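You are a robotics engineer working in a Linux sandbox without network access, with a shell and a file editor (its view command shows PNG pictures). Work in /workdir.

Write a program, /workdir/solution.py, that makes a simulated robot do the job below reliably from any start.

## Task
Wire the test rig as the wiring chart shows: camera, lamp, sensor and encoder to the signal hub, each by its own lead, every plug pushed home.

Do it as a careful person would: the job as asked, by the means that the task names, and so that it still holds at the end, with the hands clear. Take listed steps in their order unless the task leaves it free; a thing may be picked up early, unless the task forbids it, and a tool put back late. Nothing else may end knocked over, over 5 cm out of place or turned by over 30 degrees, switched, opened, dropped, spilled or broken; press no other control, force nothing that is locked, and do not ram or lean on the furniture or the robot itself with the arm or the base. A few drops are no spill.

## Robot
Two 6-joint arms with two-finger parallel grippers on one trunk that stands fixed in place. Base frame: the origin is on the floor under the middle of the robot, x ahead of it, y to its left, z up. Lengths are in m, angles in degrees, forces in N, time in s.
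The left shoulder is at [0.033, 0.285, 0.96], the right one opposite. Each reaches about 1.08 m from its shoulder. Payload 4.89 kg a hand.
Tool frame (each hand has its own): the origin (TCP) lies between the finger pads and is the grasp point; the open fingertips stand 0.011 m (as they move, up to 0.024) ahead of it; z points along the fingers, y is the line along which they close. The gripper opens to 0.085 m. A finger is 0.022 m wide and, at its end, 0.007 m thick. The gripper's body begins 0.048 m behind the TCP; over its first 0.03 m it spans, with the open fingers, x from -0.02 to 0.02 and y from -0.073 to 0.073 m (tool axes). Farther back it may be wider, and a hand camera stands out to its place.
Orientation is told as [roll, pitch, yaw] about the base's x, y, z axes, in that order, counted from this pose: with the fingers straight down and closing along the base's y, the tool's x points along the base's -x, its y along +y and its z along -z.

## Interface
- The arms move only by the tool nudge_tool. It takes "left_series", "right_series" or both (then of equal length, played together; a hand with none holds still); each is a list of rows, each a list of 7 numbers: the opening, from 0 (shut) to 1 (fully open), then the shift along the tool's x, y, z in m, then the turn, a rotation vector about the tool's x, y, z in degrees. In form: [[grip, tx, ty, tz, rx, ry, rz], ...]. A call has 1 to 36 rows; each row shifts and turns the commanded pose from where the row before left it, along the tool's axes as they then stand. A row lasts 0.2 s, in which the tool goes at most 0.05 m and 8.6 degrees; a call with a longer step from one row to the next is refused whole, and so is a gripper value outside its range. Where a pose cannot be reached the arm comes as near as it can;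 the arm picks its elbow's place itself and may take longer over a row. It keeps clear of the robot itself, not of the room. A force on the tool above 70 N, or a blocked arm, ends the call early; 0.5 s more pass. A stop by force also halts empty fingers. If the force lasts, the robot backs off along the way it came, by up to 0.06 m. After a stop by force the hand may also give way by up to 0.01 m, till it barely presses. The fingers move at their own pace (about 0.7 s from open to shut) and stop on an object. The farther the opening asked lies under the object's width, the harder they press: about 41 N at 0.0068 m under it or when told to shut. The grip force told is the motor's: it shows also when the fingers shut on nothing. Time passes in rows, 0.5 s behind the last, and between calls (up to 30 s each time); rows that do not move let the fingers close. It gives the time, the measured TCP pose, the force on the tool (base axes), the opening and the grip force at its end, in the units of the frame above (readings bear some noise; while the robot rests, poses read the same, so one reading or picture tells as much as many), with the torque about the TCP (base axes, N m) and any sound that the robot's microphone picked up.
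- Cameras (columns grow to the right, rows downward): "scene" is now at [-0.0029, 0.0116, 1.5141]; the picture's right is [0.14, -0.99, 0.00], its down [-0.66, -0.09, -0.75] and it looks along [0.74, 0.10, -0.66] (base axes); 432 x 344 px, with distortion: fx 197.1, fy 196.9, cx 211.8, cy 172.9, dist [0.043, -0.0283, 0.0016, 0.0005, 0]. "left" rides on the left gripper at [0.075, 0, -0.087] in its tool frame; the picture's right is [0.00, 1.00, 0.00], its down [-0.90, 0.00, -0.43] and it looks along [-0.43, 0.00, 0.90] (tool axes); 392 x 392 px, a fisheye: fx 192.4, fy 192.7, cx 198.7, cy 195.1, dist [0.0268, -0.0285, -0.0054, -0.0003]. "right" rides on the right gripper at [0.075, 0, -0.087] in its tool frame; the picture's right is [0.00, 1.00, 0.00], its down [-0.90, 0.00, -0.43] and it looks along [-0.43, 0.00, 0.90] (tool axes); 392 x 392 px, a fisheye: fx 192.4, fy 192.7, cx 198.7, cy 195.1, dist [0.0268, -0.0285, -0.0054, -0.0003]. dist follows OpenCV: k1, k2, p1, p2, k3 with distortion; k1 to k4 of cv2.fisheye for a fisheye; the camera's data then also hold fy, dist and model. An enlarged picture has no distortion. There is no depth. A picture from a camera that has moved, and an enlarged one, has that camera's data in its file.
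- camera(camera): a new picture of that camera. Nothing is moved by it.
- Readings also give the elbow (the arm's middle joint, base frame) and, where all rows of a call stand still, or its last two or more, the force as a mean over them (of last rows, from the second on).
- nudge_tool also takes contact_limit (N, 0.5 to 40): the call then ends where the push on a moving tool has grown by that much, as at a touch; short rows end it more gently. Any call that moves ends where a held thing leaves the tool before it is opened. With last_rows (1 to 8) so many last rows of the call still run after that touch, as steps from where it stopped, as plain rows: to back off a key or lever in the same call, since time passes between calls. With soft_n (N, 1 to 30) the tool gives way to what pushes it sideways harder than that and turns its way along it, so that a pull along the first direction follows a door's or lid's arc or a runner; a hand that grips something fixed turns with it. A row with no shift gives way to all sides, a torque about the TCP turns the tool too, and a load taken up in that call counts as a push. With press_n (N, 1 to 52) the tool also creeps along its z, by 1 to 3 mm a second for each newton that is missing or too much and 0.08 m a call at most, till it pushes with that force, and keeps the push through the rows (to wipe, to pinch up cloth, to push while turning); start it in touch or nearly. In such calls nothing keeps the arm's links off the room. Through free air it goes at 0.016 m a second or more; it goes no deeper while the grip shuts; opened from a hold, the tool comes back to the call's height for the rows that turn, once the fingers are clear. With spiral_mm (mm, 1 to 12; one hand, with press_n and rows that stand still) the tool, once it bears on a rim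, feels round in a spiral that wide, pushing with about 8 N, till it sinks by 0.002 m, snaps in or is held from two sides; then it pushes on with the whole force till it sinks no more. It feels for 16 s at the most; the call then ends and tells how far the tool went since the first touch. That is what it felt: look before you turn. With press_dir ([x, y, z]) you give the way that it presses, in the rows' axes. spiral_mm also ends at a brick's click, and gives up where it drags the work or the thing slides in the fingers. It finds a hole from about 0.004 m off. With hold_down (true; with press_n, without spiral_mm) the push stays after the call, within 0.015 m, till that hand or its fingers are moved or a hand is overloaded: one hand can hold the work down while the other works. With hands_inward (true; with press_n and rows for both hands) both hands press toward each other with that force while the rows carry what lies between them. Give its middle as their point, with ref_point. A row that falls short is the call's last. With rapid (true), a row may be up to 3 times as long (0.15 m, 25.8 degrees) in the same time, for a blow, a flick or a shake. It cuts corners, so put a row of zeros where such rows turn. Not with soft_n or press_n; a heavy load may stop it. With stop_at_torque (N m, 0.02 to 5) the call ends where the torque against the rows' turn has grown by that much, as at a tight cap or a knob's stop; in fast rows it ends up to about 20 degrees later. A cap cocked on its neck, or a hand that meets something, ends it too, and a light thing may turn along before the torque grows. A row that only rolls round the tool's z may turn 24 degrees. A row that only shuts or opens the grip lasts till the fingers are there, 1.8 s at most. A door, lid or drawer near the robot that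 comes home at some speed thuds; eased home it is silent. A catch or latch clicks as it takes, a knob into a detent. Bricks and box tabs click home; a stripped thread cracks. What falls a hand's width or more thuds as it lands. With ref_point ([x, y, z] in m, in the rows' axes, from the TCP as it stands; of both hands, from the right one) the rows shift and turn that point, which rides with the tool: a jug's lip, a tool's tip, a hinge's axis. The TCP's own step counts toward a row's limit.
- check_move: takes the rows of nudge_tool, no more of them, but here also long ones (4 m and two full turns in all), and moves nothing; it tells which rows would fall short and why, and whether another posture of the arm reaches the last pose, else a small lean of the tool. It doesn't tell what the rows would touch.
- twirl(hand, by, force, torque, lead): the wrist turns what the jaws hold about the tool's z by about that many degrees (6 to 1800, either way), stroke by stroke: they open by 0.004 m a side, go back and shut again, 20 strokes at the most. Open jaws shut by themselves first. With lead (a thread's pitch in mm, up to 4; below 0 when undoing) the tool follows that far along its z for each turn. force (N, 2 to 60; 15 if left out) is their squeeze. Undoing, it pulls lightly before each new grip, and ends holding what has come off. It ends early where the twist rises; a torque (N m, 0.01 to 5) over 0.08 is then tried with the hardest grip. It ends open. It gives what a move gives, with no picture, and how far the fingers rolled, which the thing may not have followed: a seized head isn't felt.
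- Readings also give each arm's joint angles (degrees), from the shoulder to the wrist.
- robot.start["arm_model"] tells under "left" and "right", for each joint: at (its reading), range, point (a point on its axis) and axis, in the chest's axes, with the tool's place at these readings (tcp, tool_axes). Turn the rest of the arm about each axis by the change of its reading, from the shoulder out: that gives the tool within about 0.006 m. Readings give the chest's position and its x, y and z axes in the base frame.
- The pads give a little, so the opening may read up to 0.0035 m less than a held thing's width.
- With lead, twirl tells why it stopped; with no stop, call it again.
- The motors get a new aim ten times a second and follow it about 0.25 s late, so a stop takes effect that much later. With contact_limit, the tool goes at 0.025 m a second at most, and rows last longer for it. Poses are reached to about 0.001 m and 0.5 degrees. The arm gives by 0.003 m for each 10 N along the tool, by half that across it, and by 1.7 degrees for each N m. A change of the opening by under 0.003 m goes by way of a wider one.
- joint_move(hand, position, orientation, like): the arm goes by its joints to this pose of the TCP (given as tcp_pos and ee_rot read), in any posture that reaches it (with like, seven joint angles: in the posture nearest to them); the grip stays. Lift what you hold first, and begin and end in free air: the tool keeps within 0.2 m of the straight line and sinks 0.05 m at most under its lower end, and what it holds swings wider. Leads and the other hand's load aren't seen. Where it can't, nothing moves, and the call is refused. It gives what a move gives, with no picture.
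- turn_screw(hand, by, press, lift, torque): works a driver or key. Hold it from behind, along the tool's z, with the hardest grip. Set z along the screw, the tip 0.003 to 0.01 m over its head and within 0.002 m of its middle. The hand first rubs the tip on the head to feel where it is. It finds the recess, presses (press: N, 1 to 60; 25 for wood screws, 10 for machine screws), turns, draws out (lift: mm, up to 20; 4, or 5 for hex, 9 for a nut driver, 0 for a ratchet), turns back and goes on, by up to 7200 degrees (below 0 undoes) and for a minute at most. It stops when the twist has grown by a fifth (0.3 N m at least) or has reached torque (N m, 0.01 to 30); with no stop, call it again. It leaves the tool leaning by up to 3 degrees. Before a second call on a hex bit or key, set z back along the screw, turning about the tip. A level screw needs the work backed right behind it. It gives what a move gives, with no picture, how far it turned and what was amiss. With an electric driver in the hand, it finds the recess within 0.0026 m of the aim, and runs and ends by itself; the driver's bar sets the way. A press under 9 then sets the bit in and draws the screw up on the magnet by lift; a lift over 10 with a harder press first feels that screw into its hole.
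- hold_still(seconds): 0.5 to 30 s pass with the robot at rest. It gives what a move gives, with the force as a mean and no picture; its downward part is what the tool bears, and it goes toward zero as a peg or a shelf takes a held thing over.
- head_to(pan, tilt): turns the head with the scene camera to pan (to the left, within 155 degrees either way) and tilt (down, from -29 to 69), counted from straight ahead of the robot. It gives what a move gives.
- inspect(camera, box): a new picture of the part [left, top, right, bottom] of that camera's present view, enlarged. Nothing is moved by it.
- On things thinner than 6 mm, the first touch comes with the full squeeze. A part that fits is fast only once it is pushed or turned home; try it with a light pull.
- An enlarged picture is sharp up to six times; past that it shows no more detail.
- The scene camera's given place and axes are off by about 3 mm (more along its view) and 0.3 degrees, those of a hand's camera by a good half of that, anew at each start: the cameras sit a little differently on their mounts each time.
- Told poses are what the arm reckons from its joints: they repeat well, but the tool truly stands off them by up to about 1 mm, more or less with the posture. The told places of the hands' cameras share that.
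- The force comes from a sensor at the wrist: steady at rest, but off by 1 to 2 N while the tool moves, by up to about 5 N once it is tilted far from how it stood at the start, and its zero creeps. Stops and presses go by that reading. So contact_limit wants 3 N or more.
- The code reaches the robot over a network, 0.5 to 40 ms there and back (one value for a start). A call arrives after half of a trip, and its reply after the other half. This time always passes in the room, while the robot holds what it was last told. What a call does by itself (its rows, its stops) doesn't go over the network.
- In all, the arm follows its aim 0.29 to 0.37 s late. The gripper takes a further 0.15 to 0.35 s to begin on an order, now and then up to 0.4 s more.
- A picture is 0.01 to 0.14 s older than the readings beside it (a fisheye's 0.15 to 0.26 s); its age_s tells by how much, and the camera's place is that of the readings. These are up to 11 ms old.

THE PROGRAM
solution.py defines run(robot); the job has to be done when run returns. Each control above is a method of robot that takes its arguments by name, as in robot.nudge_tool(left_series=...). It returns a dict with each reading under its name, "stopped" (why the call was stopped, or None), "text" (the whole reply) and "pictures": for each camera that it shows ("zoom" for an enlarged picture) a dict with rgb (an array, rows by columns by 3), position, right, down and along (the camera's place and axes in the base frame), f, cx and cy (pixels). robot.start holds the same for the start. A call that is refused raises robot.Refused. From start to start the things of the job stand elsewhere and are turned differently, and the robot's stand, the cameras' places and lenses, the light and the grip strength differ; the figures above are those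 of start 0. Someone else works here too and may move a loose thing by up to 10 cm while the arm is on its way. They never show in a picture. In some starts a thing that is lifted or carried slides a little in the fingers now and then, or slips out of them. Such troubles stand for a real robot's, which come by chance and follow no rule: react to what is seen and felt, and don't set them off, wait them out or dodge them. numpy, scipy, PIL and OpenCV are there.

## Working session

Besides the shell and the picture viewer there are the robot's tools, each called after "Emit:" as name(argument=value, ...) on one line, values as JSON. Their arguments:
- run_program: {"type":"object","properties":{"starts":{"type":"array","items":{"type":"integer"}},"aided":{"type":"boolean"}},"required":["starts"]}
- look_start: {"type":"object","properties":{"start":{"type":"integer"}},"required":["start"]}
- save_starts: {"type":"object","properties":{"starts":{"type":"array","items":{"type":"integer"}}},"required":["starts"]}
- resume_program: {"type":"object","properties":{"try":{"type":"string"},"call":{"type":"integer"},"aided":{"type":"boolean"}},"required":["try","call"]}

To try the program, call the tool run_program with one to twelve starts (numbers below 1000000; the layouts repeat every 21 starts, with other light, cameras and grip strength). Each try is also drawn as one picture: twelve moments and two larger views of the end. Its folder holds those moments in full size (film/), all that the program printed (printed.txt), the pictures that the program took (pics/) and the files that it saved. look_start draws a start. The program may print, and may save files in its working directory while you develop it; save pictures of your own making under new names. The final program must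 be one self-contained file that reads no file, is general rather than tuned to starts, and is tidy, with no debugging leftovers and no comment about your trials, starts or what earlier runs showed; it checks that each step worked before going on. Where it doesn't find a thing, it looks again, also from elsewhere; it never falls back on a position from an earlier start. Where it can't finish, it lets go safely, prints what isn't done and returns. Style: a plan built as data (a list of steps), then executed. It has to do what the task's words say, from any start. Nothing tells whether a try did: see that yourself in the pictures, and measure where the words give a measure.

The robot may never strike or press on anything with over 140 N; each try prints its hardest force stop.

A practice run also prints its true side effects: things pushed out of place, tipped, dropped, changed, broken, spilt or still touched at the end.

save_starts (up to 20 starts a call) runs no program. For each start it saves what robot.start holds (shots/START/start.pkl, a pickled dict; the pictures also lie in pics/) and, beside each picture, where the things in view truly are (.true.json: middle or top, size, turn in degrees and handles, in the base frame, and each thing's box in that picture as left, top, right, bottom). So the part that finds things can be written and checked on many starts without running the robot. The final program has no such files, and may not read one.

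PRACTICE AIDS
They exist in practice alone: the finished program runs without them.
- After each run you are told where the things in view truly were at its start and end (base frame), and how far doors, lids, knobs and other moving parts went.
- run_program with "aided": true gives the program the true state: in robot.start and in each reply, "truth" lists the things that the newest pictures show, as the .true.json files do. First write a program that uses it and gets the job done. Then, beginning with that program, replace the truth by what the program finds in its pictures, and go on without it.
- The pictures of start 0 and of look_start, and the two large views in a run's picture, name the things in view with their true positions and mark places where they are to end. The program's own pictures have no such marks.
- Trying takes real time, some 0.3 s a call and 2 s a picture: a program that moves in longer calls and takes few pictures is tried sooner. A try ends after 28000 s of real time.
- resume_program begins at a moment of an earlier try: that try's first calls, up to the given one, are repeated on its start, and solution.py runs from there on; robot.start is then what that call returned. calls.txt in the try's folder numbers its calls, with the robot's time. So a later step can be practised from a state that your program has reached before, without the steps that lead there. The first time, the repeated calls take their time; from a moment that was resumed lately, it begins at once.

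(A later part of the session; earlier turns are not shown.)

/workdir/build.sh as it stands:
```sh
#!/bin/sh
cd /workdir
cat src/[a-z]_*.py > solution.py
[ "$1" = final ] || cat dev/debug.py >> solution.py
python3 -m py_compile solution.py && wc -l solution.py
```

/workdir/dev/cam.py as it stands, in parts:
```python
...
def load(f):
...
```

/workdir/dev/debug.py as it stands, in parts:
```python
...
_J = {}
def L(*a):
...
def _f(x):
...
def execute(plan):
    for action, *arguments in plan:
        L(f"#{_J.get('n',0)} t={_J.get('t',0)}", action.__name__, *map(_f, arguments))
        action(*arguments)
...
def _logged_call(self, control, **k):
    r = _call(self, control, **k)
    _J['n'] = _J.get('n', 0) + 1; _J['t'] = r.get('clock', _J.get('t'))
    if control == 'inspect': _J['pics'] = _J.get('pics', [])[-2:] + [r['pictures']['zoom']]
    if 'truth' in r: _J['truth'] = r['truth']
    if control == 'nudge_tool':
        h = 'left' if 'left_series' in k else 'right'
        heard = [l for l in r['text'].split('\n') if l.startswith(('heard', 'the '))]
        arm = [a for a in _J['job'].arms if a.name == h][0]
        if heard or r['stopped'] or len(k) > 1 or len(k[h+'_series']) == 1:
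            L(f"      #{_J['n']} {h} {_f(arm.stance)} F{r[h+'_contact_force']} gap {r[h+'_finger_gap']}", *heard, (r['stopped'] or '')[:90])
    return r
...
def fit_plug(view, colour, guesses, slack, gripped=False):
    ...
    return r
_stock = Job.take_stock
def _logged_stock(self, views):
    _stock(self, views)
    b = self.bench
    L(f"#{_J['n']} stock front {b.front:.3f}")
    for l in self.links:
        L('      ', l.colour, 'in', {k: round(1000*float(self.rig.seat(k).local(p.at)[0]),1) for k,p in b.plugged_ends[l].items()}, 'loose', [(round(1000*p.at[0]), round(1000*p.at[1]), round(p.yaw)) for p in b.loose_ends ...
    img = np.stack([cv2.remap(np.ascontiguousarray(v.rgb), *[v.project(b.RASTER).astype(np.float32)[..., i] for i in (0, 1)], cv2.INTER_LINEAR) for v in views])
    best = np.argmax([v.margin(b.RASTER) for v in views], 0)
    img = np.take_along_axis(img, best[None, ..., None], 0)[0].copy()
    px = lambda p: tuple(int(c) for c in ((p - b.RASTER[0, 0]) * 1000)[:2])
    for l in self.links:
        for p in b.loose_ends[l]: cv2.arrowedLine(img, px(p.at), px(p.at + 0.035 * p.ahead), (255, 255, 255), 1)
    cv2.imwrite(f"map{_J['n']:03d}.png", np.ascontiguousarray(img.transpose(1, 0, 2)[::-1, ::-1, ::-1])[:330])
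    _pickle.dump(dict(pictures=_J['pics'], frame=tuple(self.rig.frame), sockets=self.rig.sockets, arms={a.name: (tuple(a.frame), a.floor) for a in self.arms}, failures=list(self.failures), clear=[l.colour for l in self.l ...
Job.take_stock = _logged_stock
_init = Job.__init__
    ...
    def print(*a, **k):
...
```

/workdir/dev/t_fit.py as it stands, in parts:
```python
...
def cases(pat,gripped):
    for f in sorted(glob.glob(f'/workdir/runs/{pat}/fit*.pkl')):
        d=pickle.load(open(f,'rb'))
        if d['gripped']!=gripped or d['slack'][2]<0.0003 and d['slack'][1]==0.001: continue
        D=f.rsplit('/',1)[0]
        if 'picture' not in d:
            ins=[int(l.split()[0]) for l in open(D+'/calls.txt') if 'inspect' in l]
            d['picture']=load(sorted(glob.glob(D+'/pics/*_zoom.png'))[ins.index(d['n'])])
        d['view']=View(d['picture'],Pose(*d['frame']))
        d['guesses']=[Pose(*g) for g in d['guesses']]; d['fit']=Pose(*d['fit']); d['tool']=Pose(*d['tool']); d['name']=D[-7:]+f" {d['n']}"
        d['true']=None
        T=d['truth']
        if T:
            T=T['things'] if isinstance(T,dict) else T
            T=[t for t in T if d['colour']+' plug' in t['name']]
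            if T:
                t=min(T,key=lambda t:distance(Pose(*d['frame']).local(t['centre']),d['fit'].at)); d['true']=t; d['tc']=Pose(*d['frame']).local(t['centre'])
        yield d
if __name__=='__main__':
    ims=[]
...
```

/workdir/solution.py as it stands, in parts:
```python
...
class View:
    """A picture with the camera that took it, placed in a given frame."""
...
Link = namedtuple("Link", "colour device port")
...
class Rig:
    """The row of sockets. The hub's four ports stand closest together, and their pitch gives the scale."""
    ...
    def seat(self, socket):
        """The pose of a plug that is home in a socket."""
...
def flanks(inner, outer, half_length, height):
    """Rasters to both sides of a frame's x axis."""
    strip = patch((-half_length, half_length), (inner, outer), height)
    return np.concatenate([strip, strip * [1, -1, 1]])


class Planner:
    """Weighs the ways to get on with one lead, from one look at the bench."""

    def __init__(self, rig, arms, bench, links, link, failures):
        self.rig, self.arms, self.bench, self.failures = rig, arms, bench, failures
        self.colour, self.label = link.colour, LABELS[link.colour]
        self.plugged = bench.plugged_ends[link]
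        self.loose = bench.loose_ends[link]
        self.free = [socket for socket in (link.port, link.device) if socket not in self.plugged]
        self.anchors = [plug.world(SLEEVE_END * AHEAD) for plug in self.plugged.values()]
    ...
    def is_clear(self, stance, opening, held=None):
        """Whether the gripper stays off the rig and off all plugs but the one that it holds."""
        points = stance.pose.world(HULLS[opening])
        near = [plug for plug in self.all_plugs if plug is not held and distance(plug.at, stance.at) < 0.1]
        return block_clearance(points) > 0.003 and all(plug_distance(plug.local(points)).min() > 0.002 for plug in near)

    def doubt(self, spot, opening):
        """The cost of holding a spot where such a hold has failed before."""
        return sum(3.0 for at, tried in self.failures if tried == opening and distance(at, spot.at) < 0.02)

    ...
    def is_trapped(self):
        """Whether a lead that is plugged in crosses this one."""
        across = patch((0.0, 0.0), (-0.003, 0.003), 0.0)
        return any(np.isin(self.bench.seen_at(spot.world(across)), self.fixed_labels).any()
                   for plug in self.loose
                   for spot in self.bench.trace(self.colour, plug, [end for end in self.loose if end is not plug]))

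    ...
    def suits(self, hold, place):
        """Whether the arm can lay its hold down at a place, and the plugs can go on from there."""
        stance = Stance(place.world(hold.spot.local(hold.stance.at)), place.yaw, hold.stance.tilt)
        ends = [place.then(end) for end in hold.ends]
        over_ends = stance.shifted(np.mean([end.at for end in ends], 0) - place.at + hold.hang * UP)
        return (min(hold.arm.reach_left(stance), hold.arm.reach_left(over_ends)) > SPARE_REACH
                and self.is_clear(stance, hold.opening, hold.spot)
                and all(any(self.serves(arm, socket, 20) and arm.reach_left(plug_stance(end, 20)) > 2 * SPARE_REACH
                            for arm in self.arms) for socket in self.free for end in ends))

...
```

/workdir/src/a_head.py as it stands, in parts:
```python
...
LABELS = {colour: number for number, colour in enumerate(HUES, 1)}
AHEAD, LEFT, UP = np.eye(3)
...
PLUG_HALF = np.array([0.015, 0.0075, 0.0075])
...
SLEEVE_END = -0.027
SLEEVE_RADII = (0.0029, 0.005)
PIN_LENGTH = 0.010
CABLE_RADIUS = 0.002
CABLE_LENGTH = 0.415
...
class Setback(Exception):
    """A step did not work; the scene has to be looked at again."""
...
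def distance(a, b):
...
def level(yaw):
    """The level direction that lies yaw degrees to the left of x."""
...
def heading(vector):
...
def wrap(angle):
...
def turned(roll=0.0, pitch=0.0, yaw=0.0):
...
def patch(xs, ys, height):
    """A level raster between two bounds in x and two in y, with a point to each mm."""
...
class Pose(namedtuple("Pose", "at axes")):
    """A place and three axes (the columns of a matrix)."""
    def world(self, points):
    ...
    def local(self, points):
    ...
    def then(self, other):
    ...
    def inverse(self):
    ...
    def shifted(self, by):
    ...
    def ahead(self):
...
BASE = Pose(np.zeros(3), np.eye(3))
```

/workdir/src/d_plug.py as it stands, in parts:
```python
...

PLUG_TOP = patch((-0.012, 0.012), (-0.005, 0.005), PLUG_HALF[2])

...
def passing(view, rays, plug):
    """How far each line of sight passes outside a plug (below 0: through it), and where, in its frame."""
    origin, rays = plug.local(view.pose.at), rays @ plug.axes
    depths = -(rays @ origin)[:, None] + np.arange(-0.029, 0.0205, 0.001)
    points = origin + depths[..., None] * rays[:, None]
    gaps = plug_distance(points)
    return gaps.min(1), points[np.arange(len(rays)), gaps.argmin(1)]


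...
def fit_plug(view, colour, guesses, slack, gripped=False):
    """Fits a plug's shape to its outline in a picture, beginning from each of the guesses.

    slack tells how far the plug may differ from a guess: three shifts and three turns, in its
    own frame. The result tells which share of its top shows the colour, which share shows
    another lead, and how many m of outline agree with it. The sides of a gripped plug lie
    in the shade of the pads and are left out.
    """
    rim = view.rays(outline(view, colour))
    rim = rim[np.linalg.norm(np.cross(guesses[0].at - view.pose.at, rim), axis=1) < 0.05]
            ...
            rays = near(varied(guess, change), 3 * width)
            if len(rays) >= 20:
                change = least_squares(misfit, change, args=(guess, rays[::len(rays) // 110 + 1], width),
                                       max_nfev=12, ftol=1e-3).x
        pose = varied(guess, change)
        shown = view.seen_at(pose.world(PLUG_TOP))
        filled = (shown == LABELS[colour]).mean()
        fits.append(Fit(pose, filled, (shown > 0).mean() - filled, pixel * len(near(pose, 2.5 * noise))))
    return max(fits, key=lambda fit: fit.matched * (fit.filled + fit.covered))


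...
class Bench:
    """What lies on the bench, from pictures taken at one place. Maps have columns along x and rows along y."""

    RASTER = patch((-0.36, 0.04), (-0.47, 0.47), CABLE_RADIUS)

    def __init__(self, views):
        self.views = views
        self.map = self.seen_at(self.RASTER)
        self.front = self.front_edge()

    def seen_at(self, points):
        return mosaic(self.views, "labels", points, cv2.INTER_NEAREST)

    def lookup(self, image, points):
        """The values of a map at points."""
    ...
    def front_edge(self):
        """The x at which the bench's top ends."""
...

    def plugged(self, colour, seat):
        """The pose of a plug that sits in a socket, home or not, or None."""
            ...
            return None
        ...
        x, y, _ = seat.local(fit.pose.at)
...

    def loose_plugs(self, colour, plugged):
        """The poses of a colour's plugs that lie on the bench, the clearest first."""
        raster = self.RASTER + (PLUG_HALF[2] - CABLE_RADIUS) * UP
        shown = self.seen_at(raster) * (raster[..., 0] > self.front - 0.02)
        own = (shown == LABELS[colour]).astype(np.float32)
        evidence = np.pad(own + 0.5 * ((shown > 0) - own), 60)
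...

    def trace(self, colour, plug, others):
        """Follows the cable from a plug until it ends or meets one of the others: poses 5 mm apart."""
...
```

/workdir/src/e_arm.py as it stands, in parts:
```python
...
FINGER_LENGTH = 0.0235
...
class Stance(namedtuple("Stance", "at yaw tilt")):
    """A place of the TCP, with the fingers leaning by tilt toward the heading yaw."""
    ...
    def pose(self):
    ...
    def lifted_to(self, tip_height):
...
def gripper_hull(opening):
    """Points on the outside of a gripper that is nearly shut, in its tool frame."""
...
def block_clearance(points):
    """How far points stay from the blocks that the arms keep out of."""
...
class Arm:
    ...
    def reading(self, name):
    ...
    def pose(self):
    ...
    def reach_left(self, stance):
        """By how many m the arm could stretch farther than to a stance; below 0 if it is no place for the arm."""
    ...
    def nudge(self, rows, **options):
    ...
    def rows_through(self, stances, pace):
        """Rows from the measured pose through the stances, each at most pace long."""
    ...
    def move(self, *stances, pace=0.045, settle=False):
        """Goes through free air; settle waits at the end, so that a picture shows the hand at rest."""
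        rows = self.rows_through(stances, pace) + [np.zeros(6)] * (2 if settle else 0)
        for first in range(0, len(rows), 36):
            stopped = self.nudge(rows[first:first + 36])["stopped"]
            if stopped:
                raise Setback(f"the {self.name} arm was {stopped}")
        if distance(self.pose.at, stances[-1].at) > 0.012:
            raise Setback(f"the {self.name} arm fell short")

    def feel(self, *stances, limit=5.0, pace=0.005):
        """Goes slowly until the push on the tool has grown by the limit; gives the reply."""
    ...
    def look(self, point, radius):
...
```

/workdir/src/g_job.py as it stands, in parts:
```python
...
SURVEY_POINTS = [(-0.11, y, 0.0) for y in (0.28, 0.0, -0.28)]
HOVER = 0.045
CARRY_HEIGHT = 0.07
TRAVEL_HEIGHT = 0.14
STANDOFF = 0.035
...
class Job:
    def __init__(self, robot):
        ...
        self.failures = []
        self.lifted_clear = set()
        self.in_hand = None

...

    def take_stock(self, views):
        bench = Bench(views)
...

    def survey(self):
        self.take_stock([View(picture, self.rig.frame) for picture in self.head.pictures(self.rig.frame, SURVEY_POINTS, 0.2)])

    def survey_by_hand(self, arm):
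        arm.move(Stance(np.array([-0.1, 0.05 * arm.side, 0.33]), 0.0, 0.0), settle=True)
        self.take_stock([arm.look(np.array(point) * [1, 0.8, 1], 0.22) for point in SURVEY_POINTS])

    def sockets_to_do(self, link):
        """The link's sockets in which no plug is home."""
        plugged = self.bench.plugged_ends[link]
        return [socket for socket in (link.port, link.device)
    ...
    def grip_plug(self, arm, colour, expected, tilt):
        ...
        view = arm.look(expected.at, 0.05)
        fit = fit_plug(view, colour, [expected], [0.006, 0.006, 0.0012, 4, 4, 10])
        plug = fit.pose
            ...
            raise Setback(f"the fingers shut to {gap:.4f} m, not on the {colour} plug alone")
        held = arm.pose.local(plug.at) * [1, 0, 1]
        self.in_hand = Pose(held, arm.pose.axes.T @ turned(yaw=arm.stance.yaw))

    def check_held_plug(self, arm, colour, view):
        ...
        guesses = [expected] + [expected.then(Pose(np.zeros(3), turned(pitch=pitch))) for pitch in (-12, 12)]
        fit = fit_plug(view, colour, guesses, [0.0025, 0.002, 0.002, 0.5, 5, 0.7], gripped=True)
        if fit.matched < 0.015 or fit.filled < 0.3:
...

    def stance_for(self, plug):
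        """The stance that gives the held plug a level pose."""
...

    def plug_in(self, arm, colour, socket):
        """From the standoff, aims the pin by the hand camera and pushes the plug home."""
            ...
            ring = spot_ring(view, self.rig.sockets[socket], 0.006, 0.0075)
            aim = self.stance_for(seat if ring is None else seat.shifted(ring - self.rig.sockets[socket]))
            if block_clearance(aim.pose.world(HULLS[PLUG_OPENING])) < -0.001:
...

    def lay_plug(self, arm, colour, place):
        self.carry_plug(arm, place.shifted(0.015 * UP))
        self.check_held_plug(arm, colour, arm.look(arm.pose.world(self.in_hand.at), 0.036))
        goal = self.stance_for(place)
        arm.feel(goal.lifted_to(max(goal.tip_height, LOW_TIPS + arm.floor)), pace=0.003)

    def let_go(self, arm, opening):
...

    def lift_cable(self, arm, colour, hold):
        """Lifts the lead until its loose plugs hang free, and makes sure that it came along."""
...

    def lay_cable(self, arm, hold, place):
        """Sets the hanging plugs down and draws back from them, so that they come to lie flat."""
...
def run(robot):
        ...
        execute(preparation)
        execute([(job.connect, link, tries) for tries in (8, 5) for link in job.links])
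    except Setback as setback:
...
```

```bash
cd /workdir; cat > dev/t_model.py <<'E'
exec(open('/workdir/dev/t_fit.py').read().split("if __name__")[0])
H=[d for d in cases('009_*',False) if d['true'] and d['slack'][0]==0.006]
G=[d for d in cases('009_*',True) if d['true']]
_pd=plug_distance
for r,off,hx,se in ((0.003,0.0001,15,0.0029),(0.0025,0.00012,15,0.0029),(0.003,0.0001,15.2,0.0029),(0.0025,0.00012,15,0.0033)):
    PLUG_EDGE_RADIUS=r; PLUG_HALF=np.array([hx,7.5,7.5])*1e-3; SLEEVE_RADII=(se,0.005)
    def plug_distance(p): return _pd(p)+off
    E=[]
    for d in H:
        g=d['guesses'][0]; f=fit_plug(d['view'],d['colour'],[g],[0.006,0.006,0.002,4,6,10])
        E.append([1000*(f.pose.at[2]-d['tc'][2]-0.0005),np.degrees(-np.arcsin(f.pose.ahead[2]))-(90-d['true']['tilt']),1000*f.matched,90-d['true']['tilt']])
    E=np.array(E)
    print(r,off,hx,se,'hover z,pitch,matched',np.mean(E,0)[:3],np.std(E,0)[:3],E[E[:,3]!=0][:,[0,1,3]].tolist() if hx!=15 else '',end=' ')
    for sl in (3,5):
      E=[]
      for d in G:
        g=d['guesses'][0]; g=g.shifted(d['tc']+0.001*g.ahead-g.at); f=fit_plug(d['view'],d['colour'],[g],[0.002,0.002,0.0015,0.5,sl,0.7],True)
        E.append([*(1000*g.local(f.pose.at)),np.degrees(-np.arcsin(f.pose.ahead[2]))-(90-d['true']['tilt']),1000*f.matched])
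      print('\n   | held',sl,np.mean(E,0),np.std(E,0),np.array(E)[:,3].round().astype(int))
E
python3 dev/t_model.py | cut -c1-330
```

```text
0.003 0.0001 15 0.0029 hover z,pitch,matched [-0.1 -1.4 86.1] [1.1 0.7 3.3]  
   | held 3 [ 0.4 -0.1  0.5 -1.1 23.1] [1.1 1.2 0.7 0.9 2.9] [-1 -2 -2 -1 -3  0  0  0 -1 -1  0  0 -1  0 -1 -3 -1 -2 -1 -2  0 -1 -1 -2 -2]

   | held 5 [ 0.6 -0.3  0.4 -1.1 22.7] [0.9 1.4 0.4 2.8 4.1] [ 0 -1 -2 -1 -3 -2  0  0 -1  0  0  0 -1  0 -1 -7 -6 -2 -1 -2 10 -2 -1 -2 -3]
0.0025 0.00012 15 0.0029 hover z,pitch,matched [-0.3 -1.  82.4] [1.1 1.  3.4]  
   | held 3 [ 0.5 -0.1  0.4 -0.3 20.5] [1.2 1.3 0.6 1.3 3.7] [ 1 -1 -2 -1 -2  0  2  0  0  0  3  0 -1  0 -1 -3 -1 -1 -1 -2  2  1  1  0 -2]

   | held 5 [ 0.5 -0.3  0.4 -0.1 20.2] [1.  1.4 0.5 2.7 4.3] [-2  0 -2  0 -3  1  2 -1  2  1  0  0  0  2 -1 -5 -2 -2  0 -2 10 -1  1  0 -2]
0.003 0.0001 15.2 0.0029 hover z,pitch,matched [-0.2 -0.6 85.1] [1.  0.8 3.2] [[-0.969972599377054, -1.3790394161023478, 8.0], [-3.6407809803491014, -1.219423471154272, 11.0], [-0.06737603683538941, 0.5375866629771089, 4.0]] 
   | held 3 [ 0.4 -0.1  0.4 -0.8 21.4] [1.1 1.3 0.5 1.2 3.1] [ 1 -2 -2 -1 -2  0  1  0  0  0  0  0  0  0 -1 -3 -3 -1 -1 -2  0 -1  0  0 -2]

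   | held 5 [ 0.5 -0.1  0.4 -1.  21.5] [0.9 1.2 0.4 1.5 3.2] [ 1 -1 -2 -1 -3 -1  1  0  0  1  0  0  0  0 -1 -5 -4 -1 -2 -2  0 -1  0  0 -3]
0.0025 0.00012 15 0.0033 hover z,pitch,matched [-0.4  2.1 83.7] [1.  1.  3.5]  
   | held 3 [ 1.2 -0.1  0.2  1.1 21.6] [0.8 1.2 0.5 1.2 2.9] [ 1 -1  2  0 -1  2  2  2  2  0  3  3  2  2  1 -2  1  0  0  1  3  1  1  1  1]

   | held 5 [ 1.  -0.1  0.3  1.1 21.7] [0.6 1.2 0.6 1.3 3.1] [ 2  0  3  0 -1  1  2  2  2  1  3  3  2  2  0 -3  1  1 -1  1  1  1  1  1  0]
```

```bash
cd /workdir; python3 - <<'E'
def sub(f,a,b):
    s=open(f).read(); assert s.count(a)==1,(f,a,s.count(a)); open(f,'w').write(s.replace(a,b))
sub('src/a_head.py',"SLEEVE_RADII = (0.0029, 0.005)","SLEEVE_RADII = (0.0031, 0.005)")
f='src/d_plug.py'
sub(f,"PLUG_TOP = patch(","EDGE_SHADE = 0.0001  # by this much a plug's colour ends short of its true outline\nPLUG_TOP = patch(")
sub(f,"    return gaps.min(1), points","    return gaps.min(1) + EDGE_SHADE, points")
sub(f,"""    return max(fits, key=lambda fit: fit.matched * (fit.filled + fit.covered))""",
"""    return max(fits, key=lambda fit: fit.matched * (fit.filled + fit.covered) * (1.4 if fit is fits[0] else 1.0))""")
sub(f,"beginning from each of the guesses.","beginning from each of the guesses; the first is favoured.")
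sub(f,'''    """What lies on the bench, from pictures taken at one place. Maps have columns along x and rows along y."""
''','''    """What lies on the bench, from pictures taken at one place.

    For each link, plugged tells the plug's pose for each socket that holds one, and loose
    lists the poses of its other plugs. Maps have columns along x and rows along y.
    """
''')
sub(f,'''    def __init__(self, views):
        self.views = views
        self.map = self.seen_at(self.RASTER)
        self.front = self.front_edge()
''','''    def __init__(self, views, rig, links):
        self.views = views
        self.map = self.seen_at(self.RASTER)
        self.front = self.front_edge()
        self.plugged, self.loose = {}, {}
        for link in links:
            ends = {socket: self.plug_at(link.colour, rig.seat(socket)) for socket in (link.port, link.device)}
            self.plugged[link] = {socket: plug for socket, plug in ends.items() if plug}
            self.loose[link] = self.loose_plugs(link.colour, list(self.plugged[link].values()))
''')
sub(f,"    def plugged(self, colour, seat):","    def plug_at(self, colour, seat):")
sub(f,'''        """The poses of a colour's plugs that lie on the bench, the clearest first."""
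''','''        """The poses of a colour's plugs that lie on the bench, the clearest first."""
        if len(plugged) == 2:
            return []
''')
f='src/e_arm.py'
sub(f,'''        rows = self.rows_through(stances, pace) + [np.zeros(6)] * (2 if settle else 0)
        for first in range(0, len(rows), 36):
            stopped = self.nudge(rows[first:first + 36])["stopped"]
            if stopped:
                raise Setback(f"the {self.name} arm was {stopped}")
        if distance(self.pose.at, stances[-1].at) > 0.012:
            raise Setback(f"the {self.name} arm fell short")
''','''        for way in (stances, stances[-1:]):
            rows = self.rows_through(way, pace) + [np.zeros(6)] * (2 if settle else 0)
            for first in range(0, len(rows), 36):
                stopped = self.nudge(rows[first:first + 36])["stopped"]
                if stopped:
                    raise Setback(f"the {self.name} arm was {stopped}")
            if distance(self.pose.at, stances[-1].at) < 0.006:
                return
        if distance(self.pose.at, stances[-1].at) > 0.015:
            raise Setback(f"the {self.name} arm fell short")
''')
E
cat > src/f_plan.py <<'E'
# ---------------------------------------------------------------- choosing what to do

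PLUG_OPENING = 0.025
CABLE_OPENING = 0.016
HULLS = {opening: gripper_hull(opening) for opening in (PLUG_OPENING, CABLE_OPENING)}
TILTS = (20, 10, 0, 30)
LOW_TIPS = 0.0015
TIPS_OVER_CABLE = 0.0048
SPARE_REACH = 0.018

# A way to take hold of a lead. spot is the pose of the plug or of the bit of cable that is gripped.
# ends tells where the plugs that come along will lie, in the spot's frame, once it is laid down
# again, and hang how high it has to be lifted for them to hang free. slack is the length of cable
# to the other end.
Hold = namedtuple("Hold", "cost arm spot stance opening ends hang slack")


def plug_stance(plug, tilt, tip_height=LOW_TIPS):
    """The stance with the pads on a plug's body, and the fingertips that high over its underside."""
    stance = Stance(plug.at, plug.yaw, tilt).lifted_to(plug.at[2] - PLUG_HALF[2] + tip_height)
    return stance.shifted(-(0.002 + (stance.at - plug.at)[2] * np.tan(np.radians(tilt))) * level(plug.yaw))


def flanks(inner, outer, half_length, height):
    """Rasters to both sides of a frame's x axis."""
    strip = patch((-half_length, half_length), (inner, outer), height)
    return np.concatenate([strip, strip * [1, -1, 1]])


def strain(spare_reach):
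    """The cost of working near the end of an arm's reach."""
    return 12 * max(0.0, 0.05 - spare_reach)


def cheapest(options):
    return min(options, key=lambda option: option[0], default=None)


class Planner:
    """Weighs the ways to get on with one lead, from one look at the bench."""

    def __init__(self, rig, arms, bench, link, failures):
        self.rig, self.arms, self.bench, self.failures = rig, arms, bench, failures
        self.colour, self.label = link.colour, LABELS[link.colour]
        self.plugged, self.loose = bench.plugged[link], bench.loose[link]
        self.free = [socket for socket in (link.port, link.device) if socket not in self.plugged]
        self.anchor = next((plug.world(SLEEVE_END * AHEAD) for plug in self.plugged.values()), None)
        self.all_plugs = [plug for other in bench.loose for plug in (*bench.plugged[other].values(), *bench.loose[other])]
        self.fixed_labels = [LABELS[other.colour] for other, plugs in bench.plugged.items() if other != link and plugs]

    def course_from(self, plug):
        return self.bench.trace(self.colour, plug, [end for end in (*self.loose, *self.plugged.values()) if end is not plug])

    def is_trapped(self):
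        """Whether a lead that is plugged in crosses this one."""
        across = patch((0.0, 0.0), (-0.003, 0.003), 0.0)
        return any(np.isin(self.bench.seen_at(spot.world(across)), self.fixed_labels).any()
                   for plug in self.loose for spot in self.course_from(plug))

    def is_clear(self, stance, opening, held=None):
        """Whether the gripper stays off the rig and off all plugs but the one that it holds."""
        points = stance.pose.world(HULLS[opening])
        near = [plug for plug in self.all_plugs if plug is not held and distance(plug.at, stance.at) < 0.1]
        return block_clearance(points) > 0.003 and all(plug_distance(plug.local(points)).min() > 0.002 for plug in near)

    def reach_left_at(self, socket, arm, tilt):
        return arm.reach_left(plug_stance(self.rig.seat(socket), tilt).shifted(0.01 * AHEAD))

    def doubt(self, spot, opening):
        """The cost of holding a spot where such a hold has failed before."""
        return sum(2.0 for at, tried in self.failures if tried == opening and distance(at, spot.at) < 0.02)

    def plug_holds(self):
        for plug in self.loose:
            over = self.bench.seen_at(plug.world(patch((-0.013, 0.022), (-0.004, 0.004), PLUG_HALF[2])))
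            if np.mean((over > 0) & (over != self.label)) > 0.06:
                continue
            beside = self.bench.seen_at(plug.world(flanks(0.008, 0.022, 0.015, CABLE_RADIUS - PLUG_HALF[2])))
            crowded = np.mean((beside > 0) & (beside != self.label)) > 0.02
            for arm, (rank, tilt) in product(self.arms, enumerate(TILTS)):
                stance = plug_stance(plug, tilt)
                spare = arm.reach_left(stance)
                if spare > SPARE_REACH and self.is_clear(stance, PLUG_OPENING, plug):
                    cost = 0.2 * rank + crowded * (0.3 + 0.03 * tilt) + strain(spare) + self.doubt(plug, PLUG_OPENING)
                    yield Hold(cost, arm, plug, stance, PLUG_OPENING, [BASE], 0.0, CABLE_LENGTH)

    def cable_grips(self, plug):
        """Holds on bare bits of the cable, without ends; their slack is the length of cable to the given plug."""
        course = self.course_from(plug)
        in_the_air = plug.at[2] - PLUG_HALF[2]
        for step in range(3 + int(in_the_air / 0.0015), len(course) - 1):
            spot = Pose(course[step].at, turned(yaw=heading(course[step + 1].at - course[step - 1].at)))
            beside = self.bench.seen_at(spot.world(flanks(0.005, 0.018, 0.014, 0.0)))
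            under = self.bench.seen_at(spot.world(patch((-0.012, 0.012), (-0.003, 0.003), 0.0)))
            stray = np.mean(beside > 0) + np.mean((under > 0) & (under != self.label))
            if step % 2 == 0 or spot.at[0] < self.bench.front + 0.003 or stray > 0.08:
                continue
            for arm, turn in product(self.arms, (0, 180)):
                grip = spot.then(Pose(np.zeros(3), turned(yaw=turn)))
                stance = Stance(grip.at, grip.yaw, 0).lifted_to(LOW_TIPS)
                if arm.reach_left(stance) > SPARE_REACH and self.is_clear(stance, CABLE_OPENING):
                    cost = 10 * stray + abs(wrap(grip.yaw)) / 900 + self.doubt(grip, CABLE_OPENING)
                    yield Hold(cost, arm, grip, stance, CABLE_OPENING, [], 0.0, 0.005 * (step + 1) - in_the_air)

    @staticmethod
    def hanging(hold, plugs, lengths):
        """A cable hold from which plugs hang on these lengths of cable."""
        way = heading(hold.spot.local(np.mean([plug.at for plug in plugs], 0)))
        ends = [Pose(0.9 * (length - SLEEVE_END) * level(way), turned(yaw=way)) for length in lengths]
        return hold._replace(ends=ends, hang=max(lengths) - SLEEVE_END + 0.025, slack=CABLE_LENGTH - lengths[0])

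    def neck_holds(self):
        """Holds on the cable close behind a loose plug."""
        for plug in self.loose:
            for hold in self.cable_grips(plug):
                if hold.slack < 0.16:
                    yield self.hanging(hold, [plug], [hold.slack])._replace(cost=hold.cost + 15 * hold.slack)

    def middle_holds(self):
        """Holds by which the whole lead can be lifted."""
        for plug in self.loose:
            for hold in self.cable_grips(plug):
                off_middle = abs(hold.slack - CABLE_LENGTH / 2)
                if off_middle < 0.14:
                    lengths = [hold.slack, CABLE_LENGTH - hold.slack]
                    yield self.hanging(hold, self.loose, lengths)._replace(cost=hold.cost + 15 * off_middle)

    def best_connection(self):
        """The cheapest way for a plug to go straight into a socket: cost, hold and socket; or None."""
        options = []
        for hold, socket in product(self.plug_holds(), self.free):
            spare = self.reach_left_at(socket, hold.arm, hold.stance.tilt)
            if spare > SPARE_REACH:
                cost = hold.cost + strain(spare) + distance(hold.spot.at, self.rig.sockets[socket])
                for other, rest in product(self.loose, self.free):
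                    if other is not hold.spot and rest != socket:
                        crossed = hold.spot.local(other.at)[1] * (self.rig.sockets[rest] - self.rig.sockets[socket])[1] < 0
                        cost += 0.6 * crossed
                options.append((cost, hold, socket))
        return cheapest(options)

    def places(self, hold):
        """Poses to which a held spot could be laid, with their costs, the best first."""
        room = self.bench.room(self.colour if len(hold.ends) == 2 else None)
        goal = self.rig.sockets[self.free].mean(0) - 0.1 * AHEAD
        farthest = max(hold.ends, key=lambda end: end.at @ end.at)
        scatter = 0.02 + 0.1 * hold.hang
        nearest_x, farthest_x = -0.045 - scatter, self.bench.front + 0.035 + scatter
        xs, ys = np.arange(nearest_x, farthest_x, -0.012), np.arange(-0.3, 0.301, 0.015)
        landings = np.array(list(product(xs, ys, [hold.spot.at[2]])))
        options = []
        for pin in range(-105, 106, 15):
            axes = turned(yaw=pin - farthest.yaw)
            spots = landings - axes @ farthest.at
            ends = np.array([spots + axes @ end.at + along * level(pin) for end in hold.ends for along in (-0.015, 0.015)])
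            crowding = 1 - np.minimum(self.bench.lookup(room, ends).min(0) / (scatter + 0.015), 1)
            costs = 3 * crowding + 3 * distance(landings, goal) + abs(pin) / 200
            fine = (spots[:, 0] > farthest_x) & (spots[:, 0] < -0.05)
            if self.anchor is not None:
                fine &= distance(spots, self.anchor) < hold.slack - 0.07
                fine &= distance(landings + hold.hang * UP, self.anchor) < hold.slack - 0.04
            options += [(cost, Pose(spot, axes)) for cost, spot in zip(costs[fine], spots[fine])]
        return sorted(options, key=lambda option: option[0])

    def suits(self, hold, place):
        """Whether the arm can lay its hold down at a place, and the plugs can go on from there."""
        stance = Stance(place.world(hold.spot.local(hold.stance.at)), place.yaw, hold.stance.tilt)
        ends = [place.then(end) for end in hold.ends]
        over_ends = [stance.shifted(end.at - place.at + (hold.hang + 0.02) * UP) for end in ends]
        return (all(hold.arm.reach_left(passed) > SPARE_REACH for passed in (stance, *over_ends))
                and self.is_clear(stance, hold.opening, hold.spot)
                and all(any(min(self.reach_left_at(socket, arm, 20), arm.reach_left(plug_stance(end, 20)) - 0.02) > SPARE_REACH
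                            for arm in self.arms for end in ends) for socket in self.free))

    def best_move(self, holds):
        """The cheapest way to lay the lead somewhere better by one of the holds: cost, hold and place; or None."""
        options = []
        for hold in sorted(holds, key=lambda hold: hold.cost)[:24]:
            liftable = self.anchor is None or distance(hold.spot.at + hold.hang * UP, self.anchor) < hold.slack - 0.02
            if liftable and len(options) < 4:
                found = next(((cost, place) for cost, place in self.places(hold)[:600] if self.suits(hold, place)), None)
                if found:
                    options.append((hold.cost + found[0], hold, found[1]))
        return cheapest(options)

    def best_haul(self):
        """The cheapest way to draw in a lead by its plugged end: cost, hold and the stances to pass; or None."""
        options = []
        for plug in self.plugged.values():
            for hold, side in product(self.cable_grips(plug), (1, -1)):
                radius = min(hold.slack, CABLE_LENGTH / 2) - 0.012
                pivot = np.array([-0.06, self.anchor[1], self.anchor[2] + FINGER_LENGTH])
                way = [Stance(pivot + radius * (side * np.sin(angle) * LEFT + np.cos(angle) * UP), hold.stance.yaw, 0)
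                       for angle in np.radians((0, 30, 60, 90))]
                down = way[-1].shifted(-0.015 * AHEAD).lifted_to(0.008)
                if all(hold.arm.reach_left(stance) > SPARE_REACH and self.is_clear(stance, CABLE_OPENING)
                       for stance in (*way, down)):
                    crowding = 1 - min(self.bench.lookup(self.room, down.at - 0.05 * AHEAD) / 0.05, 1)
                    options.append((hold.cost + crowding + 15 * abs(hold.slack - CABLE_LENGTH / 2), hold, [*way, down]))
        return cheapest(options)

    @cached_property
    def room(self):
        return self.bench.room(self.colour)


E
python3 - <<'E'
def sub(f,a,b):
    s=open(f).read(); assert s.count(a)==1,(f,a,s.count(a)); open(f,'w').write(s.replace(a,b))
def cut(f,a,b,new):
    s=open(f).read(); i=s.index(a); j=s.index(b,i) if b else len(s); open(f,'w').write(s[:i]+new+s[j:])
f='/workdir/src/g_job.py'
sub(f,"CARRY_HEIGHT = 0.07\n","CARRY_HEIGHT = 0.05\nCARRY_LANE = -0.085\n")
cut(f,"    def take_stock","    def sockets_to_do",'''    def survey(self):
        pictures = self.head.pictures(self.rig.frame, SURVEY_POINTS, 0.2)
        self.bench = Bench([View(picture, self.rig.frame) for picture in pictures], self.rig, self.links)

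    def survey_by_hand(self, arm):
        arm.move(Stance(np.array([-0.1, 0.05 * arm.side, 0.33]), 0.0, 0.0), settle=True)
        self.bench = Bench([arm.look(np.array(point) * [1, 0.8, 1], 0.22) for point in SURVEY_POINTS], self.rig, self.links)

''')
sub(f,"self.bench.plugged_ends[link]","self.bench.plugged[link]")
sub(f,"[0.006, 0.006, 0.0012, 4, 4, 10]","[0.006, 0.006, 0.0015, 4, 6, 10]")
sub(f,'''        held = arm.pose.local(plug.at) * [1, 0, 1]
        self.in_hand = Pose(held, arm.pose.axes.T @ turned(yaw=arm.stance.yaw))
''','''        pitch = -np.degrees(np.arcsin(plug.ahead[2]))
        self.in_hand = Pose(arm.pose.local(plug.at) * [1, 0, 1], arm.pose.axes.T @ turned(0, pitch, arm.stance.yaw))
''')
sub(f,"[0.0025, 0.002, 0.002, 0.5, 5, 0.7]","[0.0025, 0.002, 0.0015, 0.5, 3.5, 0.7]")
cut(f,"    def stance_for","    def plug_in",'''    def stance_for(self, arm, plug):
        """The stance that puts the held plug's pin where a level pose has it, with the plug as level as the arm allows."""
        tool = plug.then(self.in_hand.inverse())
        pin = (PLUG_HALF[0] + PIN_LENGTH) * AHEAD
        level_tilt = np.clip(-np.degrees(np.arcsin(tool.axes[2, 0])), -2, 35)
        for tilt in level_tilt + np.arange(0, 11, 2):
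            stance = Stance(plug.at, heading(tool.axes[:, 1]) - 90, tilt)
            stance = stance.shifted(plug.world(pin) - stance.pose.then(self.in_hand).world(pin))
            if arm.reach_left(stance) > SPARE_REACH:
                break
        return stance

    def carry_plug(self, arm, place):
        """Takes the plug to a pose, along a lane before the sockets. It turns late, so that its lead stays on the bench."""
        start, goal = arm.stance.lifted_to(CARRY_HEIGHT), self.stance_for(arm, place)
        way = [start, goal.lifted_to(CARRY_HEIGHT), goal]
        entry = start.shifted((CARRY_LANE - start.at[0]) * AHEAD)
        for lane in ([entry, entry.shifted(share * (goal.at[1] - start.at[1]) * LEFT)] for share in (1.0, 0.7, 0.4)):
            if all(arm.reach_left(stance) > SPARE_REACH for stance in lane):
                way[1:1] = lane
                break
        arm.move(*way, pace=0.03, settle=True)

''')
sub(f,"aim = self.stance_for(seat if","aim = self.stance_for(arm, seat if")
sub(f,"goal = self.stance_for(place)\n        arm.feel","goal = self.stance_for(arm, place)\n        arm.feel")
cut(f,"    def lift_cable","def run",'''    def lift_cable(self, arm, colour, stance):
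        """Lifts the gripped cable to a stance and makes sure that it came along."""
        arm.move(stance, pace=0.02, settle=True)
        tips = arm.pose.then(BASE.shifted((FINGER_LENGTH - CABLE_RADIUS) * UP))
        shown = arm.look(tips.at, 0.03).seen_at(tips.world(patch((0.008, 0.018), (-0.005, 0.005), 0.0)))
        if np.mean(shown == LABELS[colour]) < 0.1:
            raise Setback(f"the {colour} cable is not in the fingers")

    def lay_cable(self, arm, hold, place):
        """Sets the hanging plugs down and draws back from them, so that they come to lie flat."""
        first = max((place.world(end.at) for end in hold.ends), key=lambda end: distance(end, place.at))
        over, down = Stance(first, place.yaw, 0.0), Stance(place.at, place.yaw, 0.0)
        arm.move(over.lifted_to(arm.stance.tip_height), pace=0.025, settle=True)
        self.draw_down(arm, [over.lifted_to(hold.hang - 0.005), down.lifted_to(0.008)])

    @staticmethod
    def draw_down(arm, way):
        arm.move(*way[:-1], way[-1].shifted(0.017 * UP), pace=0.02)
        arm.feel(way[-1])

    # ------------------------------------------------------------ plans

    def plans(self, link):
        """Yields the ways to get a link on from the newest look, as cost, hold and steps, the simplest first."""
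        planner = Planner(self.rig, self.arms, self.bench, link, self.failures)
        colour = link.colour
        for socket in set(self.sockets_to_do(link)) & set(planner.plugged):
            arm = max(self.arms, key=lambda arm: planner.reach_left_at(socket, arm, TILTS[0]))
            plug = BASE.shifted(planner.plugged[socket].at)
            hold = Hold(0.0, arm, plug, plug_stance(plug, TILTS[0]), PLUG_OPENING, [], 0.0, 0.0)
            yield 0.0, hold, [(self.grip_plug, arm, colour, plug, TILTS[0]), (self.seat_plug, arm, socket)]

        # A lead that lies under a fixed one is lifted out whole, or it would end up looped round that one.
        trapped = 8.0 * (not planner.plugged and link not in self.lifted_out and planner.is_trapped())
        if found := planner.best_connection():
            cost, hold, socket = found
            yield trapped + cost, hold, [
                (self.grip_plug, hold.arm, colour, hold.spot, hold.stance.tilt),
                (self.carry_plug, hold.arm, self.rig.seat(socket).shifted(-STANDOFF * AHEAD)),
                (self.plug_in, hold.arm, colour, socket)]
        if found := planner.best_move(planner.plug_holds()):
            cost, hold, place = found
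            yield trapped + 2.5 + cost / 2, hold, [
                (self.grip_plug, hold.arm, colour, hold.spot, hold.stance.tilt),
                (self.lay_plug, hold.arm, colour, place)]
        if found := planner.best_move(planner.neck_holds()):
            cost, hold, place = found
            yield trapped + 3.5 + cost / 2, hold, [
                (self.grip_cable, hold.arm, colour, hold),
                (self.lift_cable, hold.arm, colour, hold.stance.lifted_to(max(hold.hang, CARRY_HEIGHT))),
                (self.lay_cable, hold.arm, hold, place)]
        if not planner.plugged and (found := planner.best_move(planner.middle_holds())):
            cost, hold, place = found
            yield 5.0 + cost / 2, hold, [
                (self.grip_cable, hold.arm, colour, hold),
                (self.lift_cable, hold.arm, colour, hold.stance.lifted_to(hold.hang + 0.02)),
                (self.lay_cable, hold.arm, hold, place),
                (self.lifted_out.add, link)]
        if planner.free and (found := planner.best_haul()):
            cost, hold, way = found
            yield 7.0 + cost / 2, hold, [
                (self.grip_cable, hold.arm, colour, hold),
                (self.lift_cable, hold.arm, colour, way[0]),
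                (self.draw_down, hold.arm, way[1:])]

    def next_plan(self, link):
        options = []
        for option in self.plans(link):
            options.append(option)
            if option[0] < 2.5:
                break
        return cheapest(options)

    def recover(self, arm):
        """Sets down what the hand may hold, well in from the bench's edge, and lets go."""
        if arm.opening > 0.0:
            return
        stance = arm.stance
        if stance.tip_height > 0.012 and arm.reading("finger_gap") > 0.001:
            over = stance.shifted((CARRY_LANE - stance.at[0]) * AHEAD)
            inward = 0.0 if self.in_hand else -0.7 * np.sign(stance.at[1]) * stance.tip_height
            self.draw_down(arm, [over, over.shifted(inward * LEFT).lifted_to(0.004)])
        self.let_go(arm, PLUG_OPENING)

    def connect(self, link, tries):
        """Works on a link until both of its plugs are seen to be home."""
        for _ in range(tries):
            if not self.sockets_to_do(link):
                return
            found = self.next_plan(link)
            for arm in self.arms:
                if found is None:
                    execute([(self.survey_by_hand, arm), (self.park, arm)])
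                    found = self.next_plan(link)
            if found is None:
                return
            _, hold, plan = found
            try:
                execute(plan + [(self.let_go, hold.arm, hold.opening)])
            except Setback as setback:
                print(f"{link.colour} lead: {setback}; looking again")
                self.failures.append((hold.spot.at, hold.opening))
                self.recover(hold.arm)
            execute([(self.park, hold.arm), (self.survey,)])


''')
sub(f,"self.lifted_clear = set()","self.lifted_out = set()")
sub(f,"for tries in (8, 5)","for tries in (9, 5, 3)")
f='/workdir/dev/debug.py'
cut(f,"_stock = Job.take_stock","    L(f\"#{_J['n']} stock",'''_stock = Bench.__init__
def _logged_stock(b, views, rig, links):
    _stock(b, views, rig, links)
    self = _J['job']
''')
s=open(f).read().replace('plugged_ends','plugged').replace('loose_ends','loose').replace('Job.take_stock = ','Bench.__init__ = ').replace('lifted_clear','lifted_out')
s=s.replace("action.__name__, *map(_f, arguments))","action.__name__, *map(_f, arguments)) if action.__name__ not in ('park','survey','let_go') else None")
s=s.replace("        L('      ', l.colour, 'in',","        L('      ', l.colour, 'in',")
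s=s.replace("        if heard or r['stopped'] or len(k) > 1 or len(k[h+'_series']) == 1:","        heard += [l for l in r['text'].split('\\n') if ':' not in l[:28] and l not in heard and l != r['stopped']]\n        if heard or r['stopped'] or len(k[h+'_series']) == 1:")
s=s.replace("(r['stopped'] or '')[:90])","(r['stopped'] or '').replace('the force on the tool changed by as much as was asked','LIMIT')[:70])")
open(f,'w').write(s)
E
./build.sh; cat > dev/t_plan.py <<'E'
"""usage: t_plan.py RUN N colour : replans from a saved survey"""
import sys,glob,time,json,pickle,os; sys.path.insert(0,'/workdir/dev')
from cam import load; from mont import mont
os.chdir('/tmp')
exec(open('/workdir/solution.py').read())
class R:
    class Refused(Exception): pass
def restore(run,n):
    D='/workdir/runs/'+run
    r=R(); r.start=pickle.load(open(D+'/start.pkl','rb')); job=Job(r); _J['n']=n
    d=pickle.load(open(f'{D}/stock{n:03d}.pkl','rb'))
    if 'pictures' not in d:
        ins=[int(l.split()[0]) for l in open(D+'/calls.txt') if 'inspect' in l]; k=ins.index(n)
        d['pictures']=[load(f) for f in sorted(glob.glob(D+'/pics/*_zoom.png'))[k-2:k+1]]
    _J['pics']=d['pictures']
    rig=job.rig=Rig.__new__(Rig); rig.frame=Pose(*d['frame']); rig.sockets=d['sockets']; rig.ports=[2,3,4,5]; rig.devices=[0,1,6,7]
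    job.links=[Link('blue',0,2),Link('yellow',1,4),Link('green',6,3),Link('red',7,5)]
    for a in job.arms: a.frame=Pose(*d['arms'][a.name][0]); a.floor=d['arms'][a.name][1]
    job.failures=d['failures']; job.lifted_out={l for l in job.links if l.colour in d['clear']}
    job.bench=Bench([View(p,rig.frame) for p in d['pictures']],rig,job.links)
    return job
if __name__=='__main__':
  A=sys.argv[1:]
  for run,n,c in zip(A[::3],A[1::3],A[2::3]):
    job=restore(run,int(n)); l=[l for l in job.links if l.colour==c][0]
    print(run,n,c,_f(job.bench.loose[l]),list(job.bench.plugged[l]))
    t=time.time()
    for cost,hold,plan in job.plans(l):
        print('  ',round(cost,2),_f(hold),[(x[0].__name__,_f(x[-1])[:60]) for x in plan if x[0].__name__ in('plug_in','lay_plug','lay_cable','draw_down')],round(time.time()-t,1))
E
python3 dev/t_plan.py 009_start14 39 blue 009_start0 39 blue 009_start0 111 green 009_start0 127 green 009_start0 173 red 009_start17 84 green 009_start17 142 red
```

```text
1390 solution.py
009_start14 39 blue [] [2]
   7.27 Hold(c=0.00 left P([-227.2, 36.3, 2.0],[0.0, 0.0, 0.4]) t=0 hang=0.000) [('draw_down', '[S([-60.0, -17.5, 214.4],0.4,0.0), S([-60.0, -85.4, 146.5],0')] 0.1
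009_start0 39 blue [P([-98.0, 114.0, 7.5],[0.0, 0.0, 20.0])] [2]
   4.05 Hold(c=0.32 left P([-137.9, 102.1, 2.0],[0.0, 0.0, 16.0]) t=0 hang=0.072) [('lay_cable', 'P([-114.5, 0.0, 2.0],[0.0, 0.0, -0.5])')] 0.2
   7.19 Hold(c=0.03 left P([-190.5, -20.3, 2.0],[0.0, 0.0, 22.7]) t=0 hang=0.000) [('draw_down', '[S([-60.0, -12.4, 205.7],22.7,0.0), S([-60.0, -76.7, 141.4],')] 0.4
009_start0 111 green [P([-74.0, 79.0, 7.5],[0.0, 0.0, -92.0]), P([-26.0, 78.0, 7.5],[0.0, 0.0, -92.0])] []
   11.74 Hold(c=0.40 left P([-68.3, 126.8, 2.0],[0.0, 0.0, -88.0]) t=0 hang=0.072) [('lay_cable', 'P([-138.5, -75.0, 2.0],[0.0, 0.0, 8.8])')] 0.2
   5.3 Hold(c=0.05 left P([-47.8, 293.3, 2.0],[0.0, 0.0, -0.0]) t=0 hang=0.262) [('lay_cable', 'P([-146.4, 116.0, 2.0],[0.0, 0.0, 15.6])')] 0.4
009_start0 127 green [P([-94.0, -102.0, 7.5],[0.0, 0.0, -52.0]), P([-122.0, -86.0, 7.5],[0.0, 0.0, 148.0])] []
   3.98 Hold(c=0.67 left P([-123.3, -45.6, 2.0],[0.0, 0.0, -60.0]) t=0 hang=0.092) [('lay_cable', 'P([-158.5, -165.0, 2.0],[0.0, 0.0, 2.6])')] 0.2
   5.5 Hold(c=0.46 right P([-181.4, 80.1, 2.0],[0.0, 0.0, -42.0]) t=0 hang=0.287) [('lay_cable', 'P([-105.7, -325.8, 2.0],[0.0, 0.0, 115.1])')] 0.3
009_start0 173 red [P([-128.0, 152.0, 7.5],[0.0, 0.0, -84.0]), P([-176.0, 149.0, 7.5],[0.0, 0.0, -84.0])] []
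   9.15 Hold(c=0.70 right P([-176.0, 149.0, 7.5],[0.0, 0.0, -84.0]) t=0 hang=0.000) [('plug_in', '7')] 0.0
   10.89 Hold(c=0.70 left P([-176.0, 149.0, 7.5],[0.0, 0.0, -84.0]) t=0 hang=0.000) [('lay_plug', 'P([-113.0, -180.0, 7.5],[0.0, 0.0, 0.0])')] 0.1
   11.76 Hold(c=0.39 left P([-126.9, 200.2, 2.0],[0.0, 0.0, -84.0]) t=0 hang=0.072) [('lay_cable', 'P([-150.5, -195.0, 2.0],[0.0, 0.0, 7.3])')] 0.3
   6.93 Hold(c=0.72 left P([-197.3, 340.0, 2.0],[0.0, 0.0, 78.0]) t=0 hang=0.302) [('lay_cable', 'P([-78.7, 210.8, 2.0],[0.0, 0.0, 49.6])')] 0.6
009_start17 84 green [P([-82.0, 85.0, 7.5],[0.0, 0.0, -84.0]), P([-36.0, 77.0, 7.5],[0.0, 0.0, -84.0])] []
   11.94 Hold(c=0.80 left P([-82.9, 132.8, 2.0],[0.0, 0.0, -84.0]) t=0 hang=0.072) [('lay_cable', 'P([-138.5, -75.0, 2.0],[0.0, 0.0, 4.9])')] 0.2
   7.61 Hold(c=1.81 left P([-92.3, 207.3, 2.0],[0.0, 0.0, 88.0]) t=0 hang=0.372) [('lay_cable', 'P([-138.2, 312.3, 2.0],[0.0, 0.0, 73.2])')] 0.4
009_start17 142 red [P([-130.0, 85.0, 7.5],[0.0, 0.0, -108.0]), P([-165.0, 127.0, 7.5],[0.0, 0.0, -116.0])] []
   8.21 Hold(c=0.00 left P([-130.0, 85.0, 7.5],[0.0, 0.0, -108.0]) t=20 hang=0.000) [('plug_in', '5')] 0.0
   10.54 Hold(c=0.00 left P([-130.0, 85.0, 7.5],[0.0, 0.0, -108.0]) t=20 hang=0.000) [('lay_plug', 'P([-101.0, -180.0, 7.5],[0.0, 0.0, 0.0])')] 0.1
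   11.74 Hold(c=0.38 left P([-142.4, 172.1, 2.0],[0.0, 0.0, 72.0]) t=0 hang=0.072) [('lay_cable', 'P([-150.5, -180.0, 2.0],[0.0, 0.0, -171.4])')] 0.3
   6.23 Hold(c=0.19 left P([-44.5, 294.1, 2.0],[0.0, 0.0, -50.0]) t=0 hang=0.262) [('lay_cable', 'P([-151.2, 183.3, 2.0],[0.0, 0.0, -21.3])')] 0.6
```

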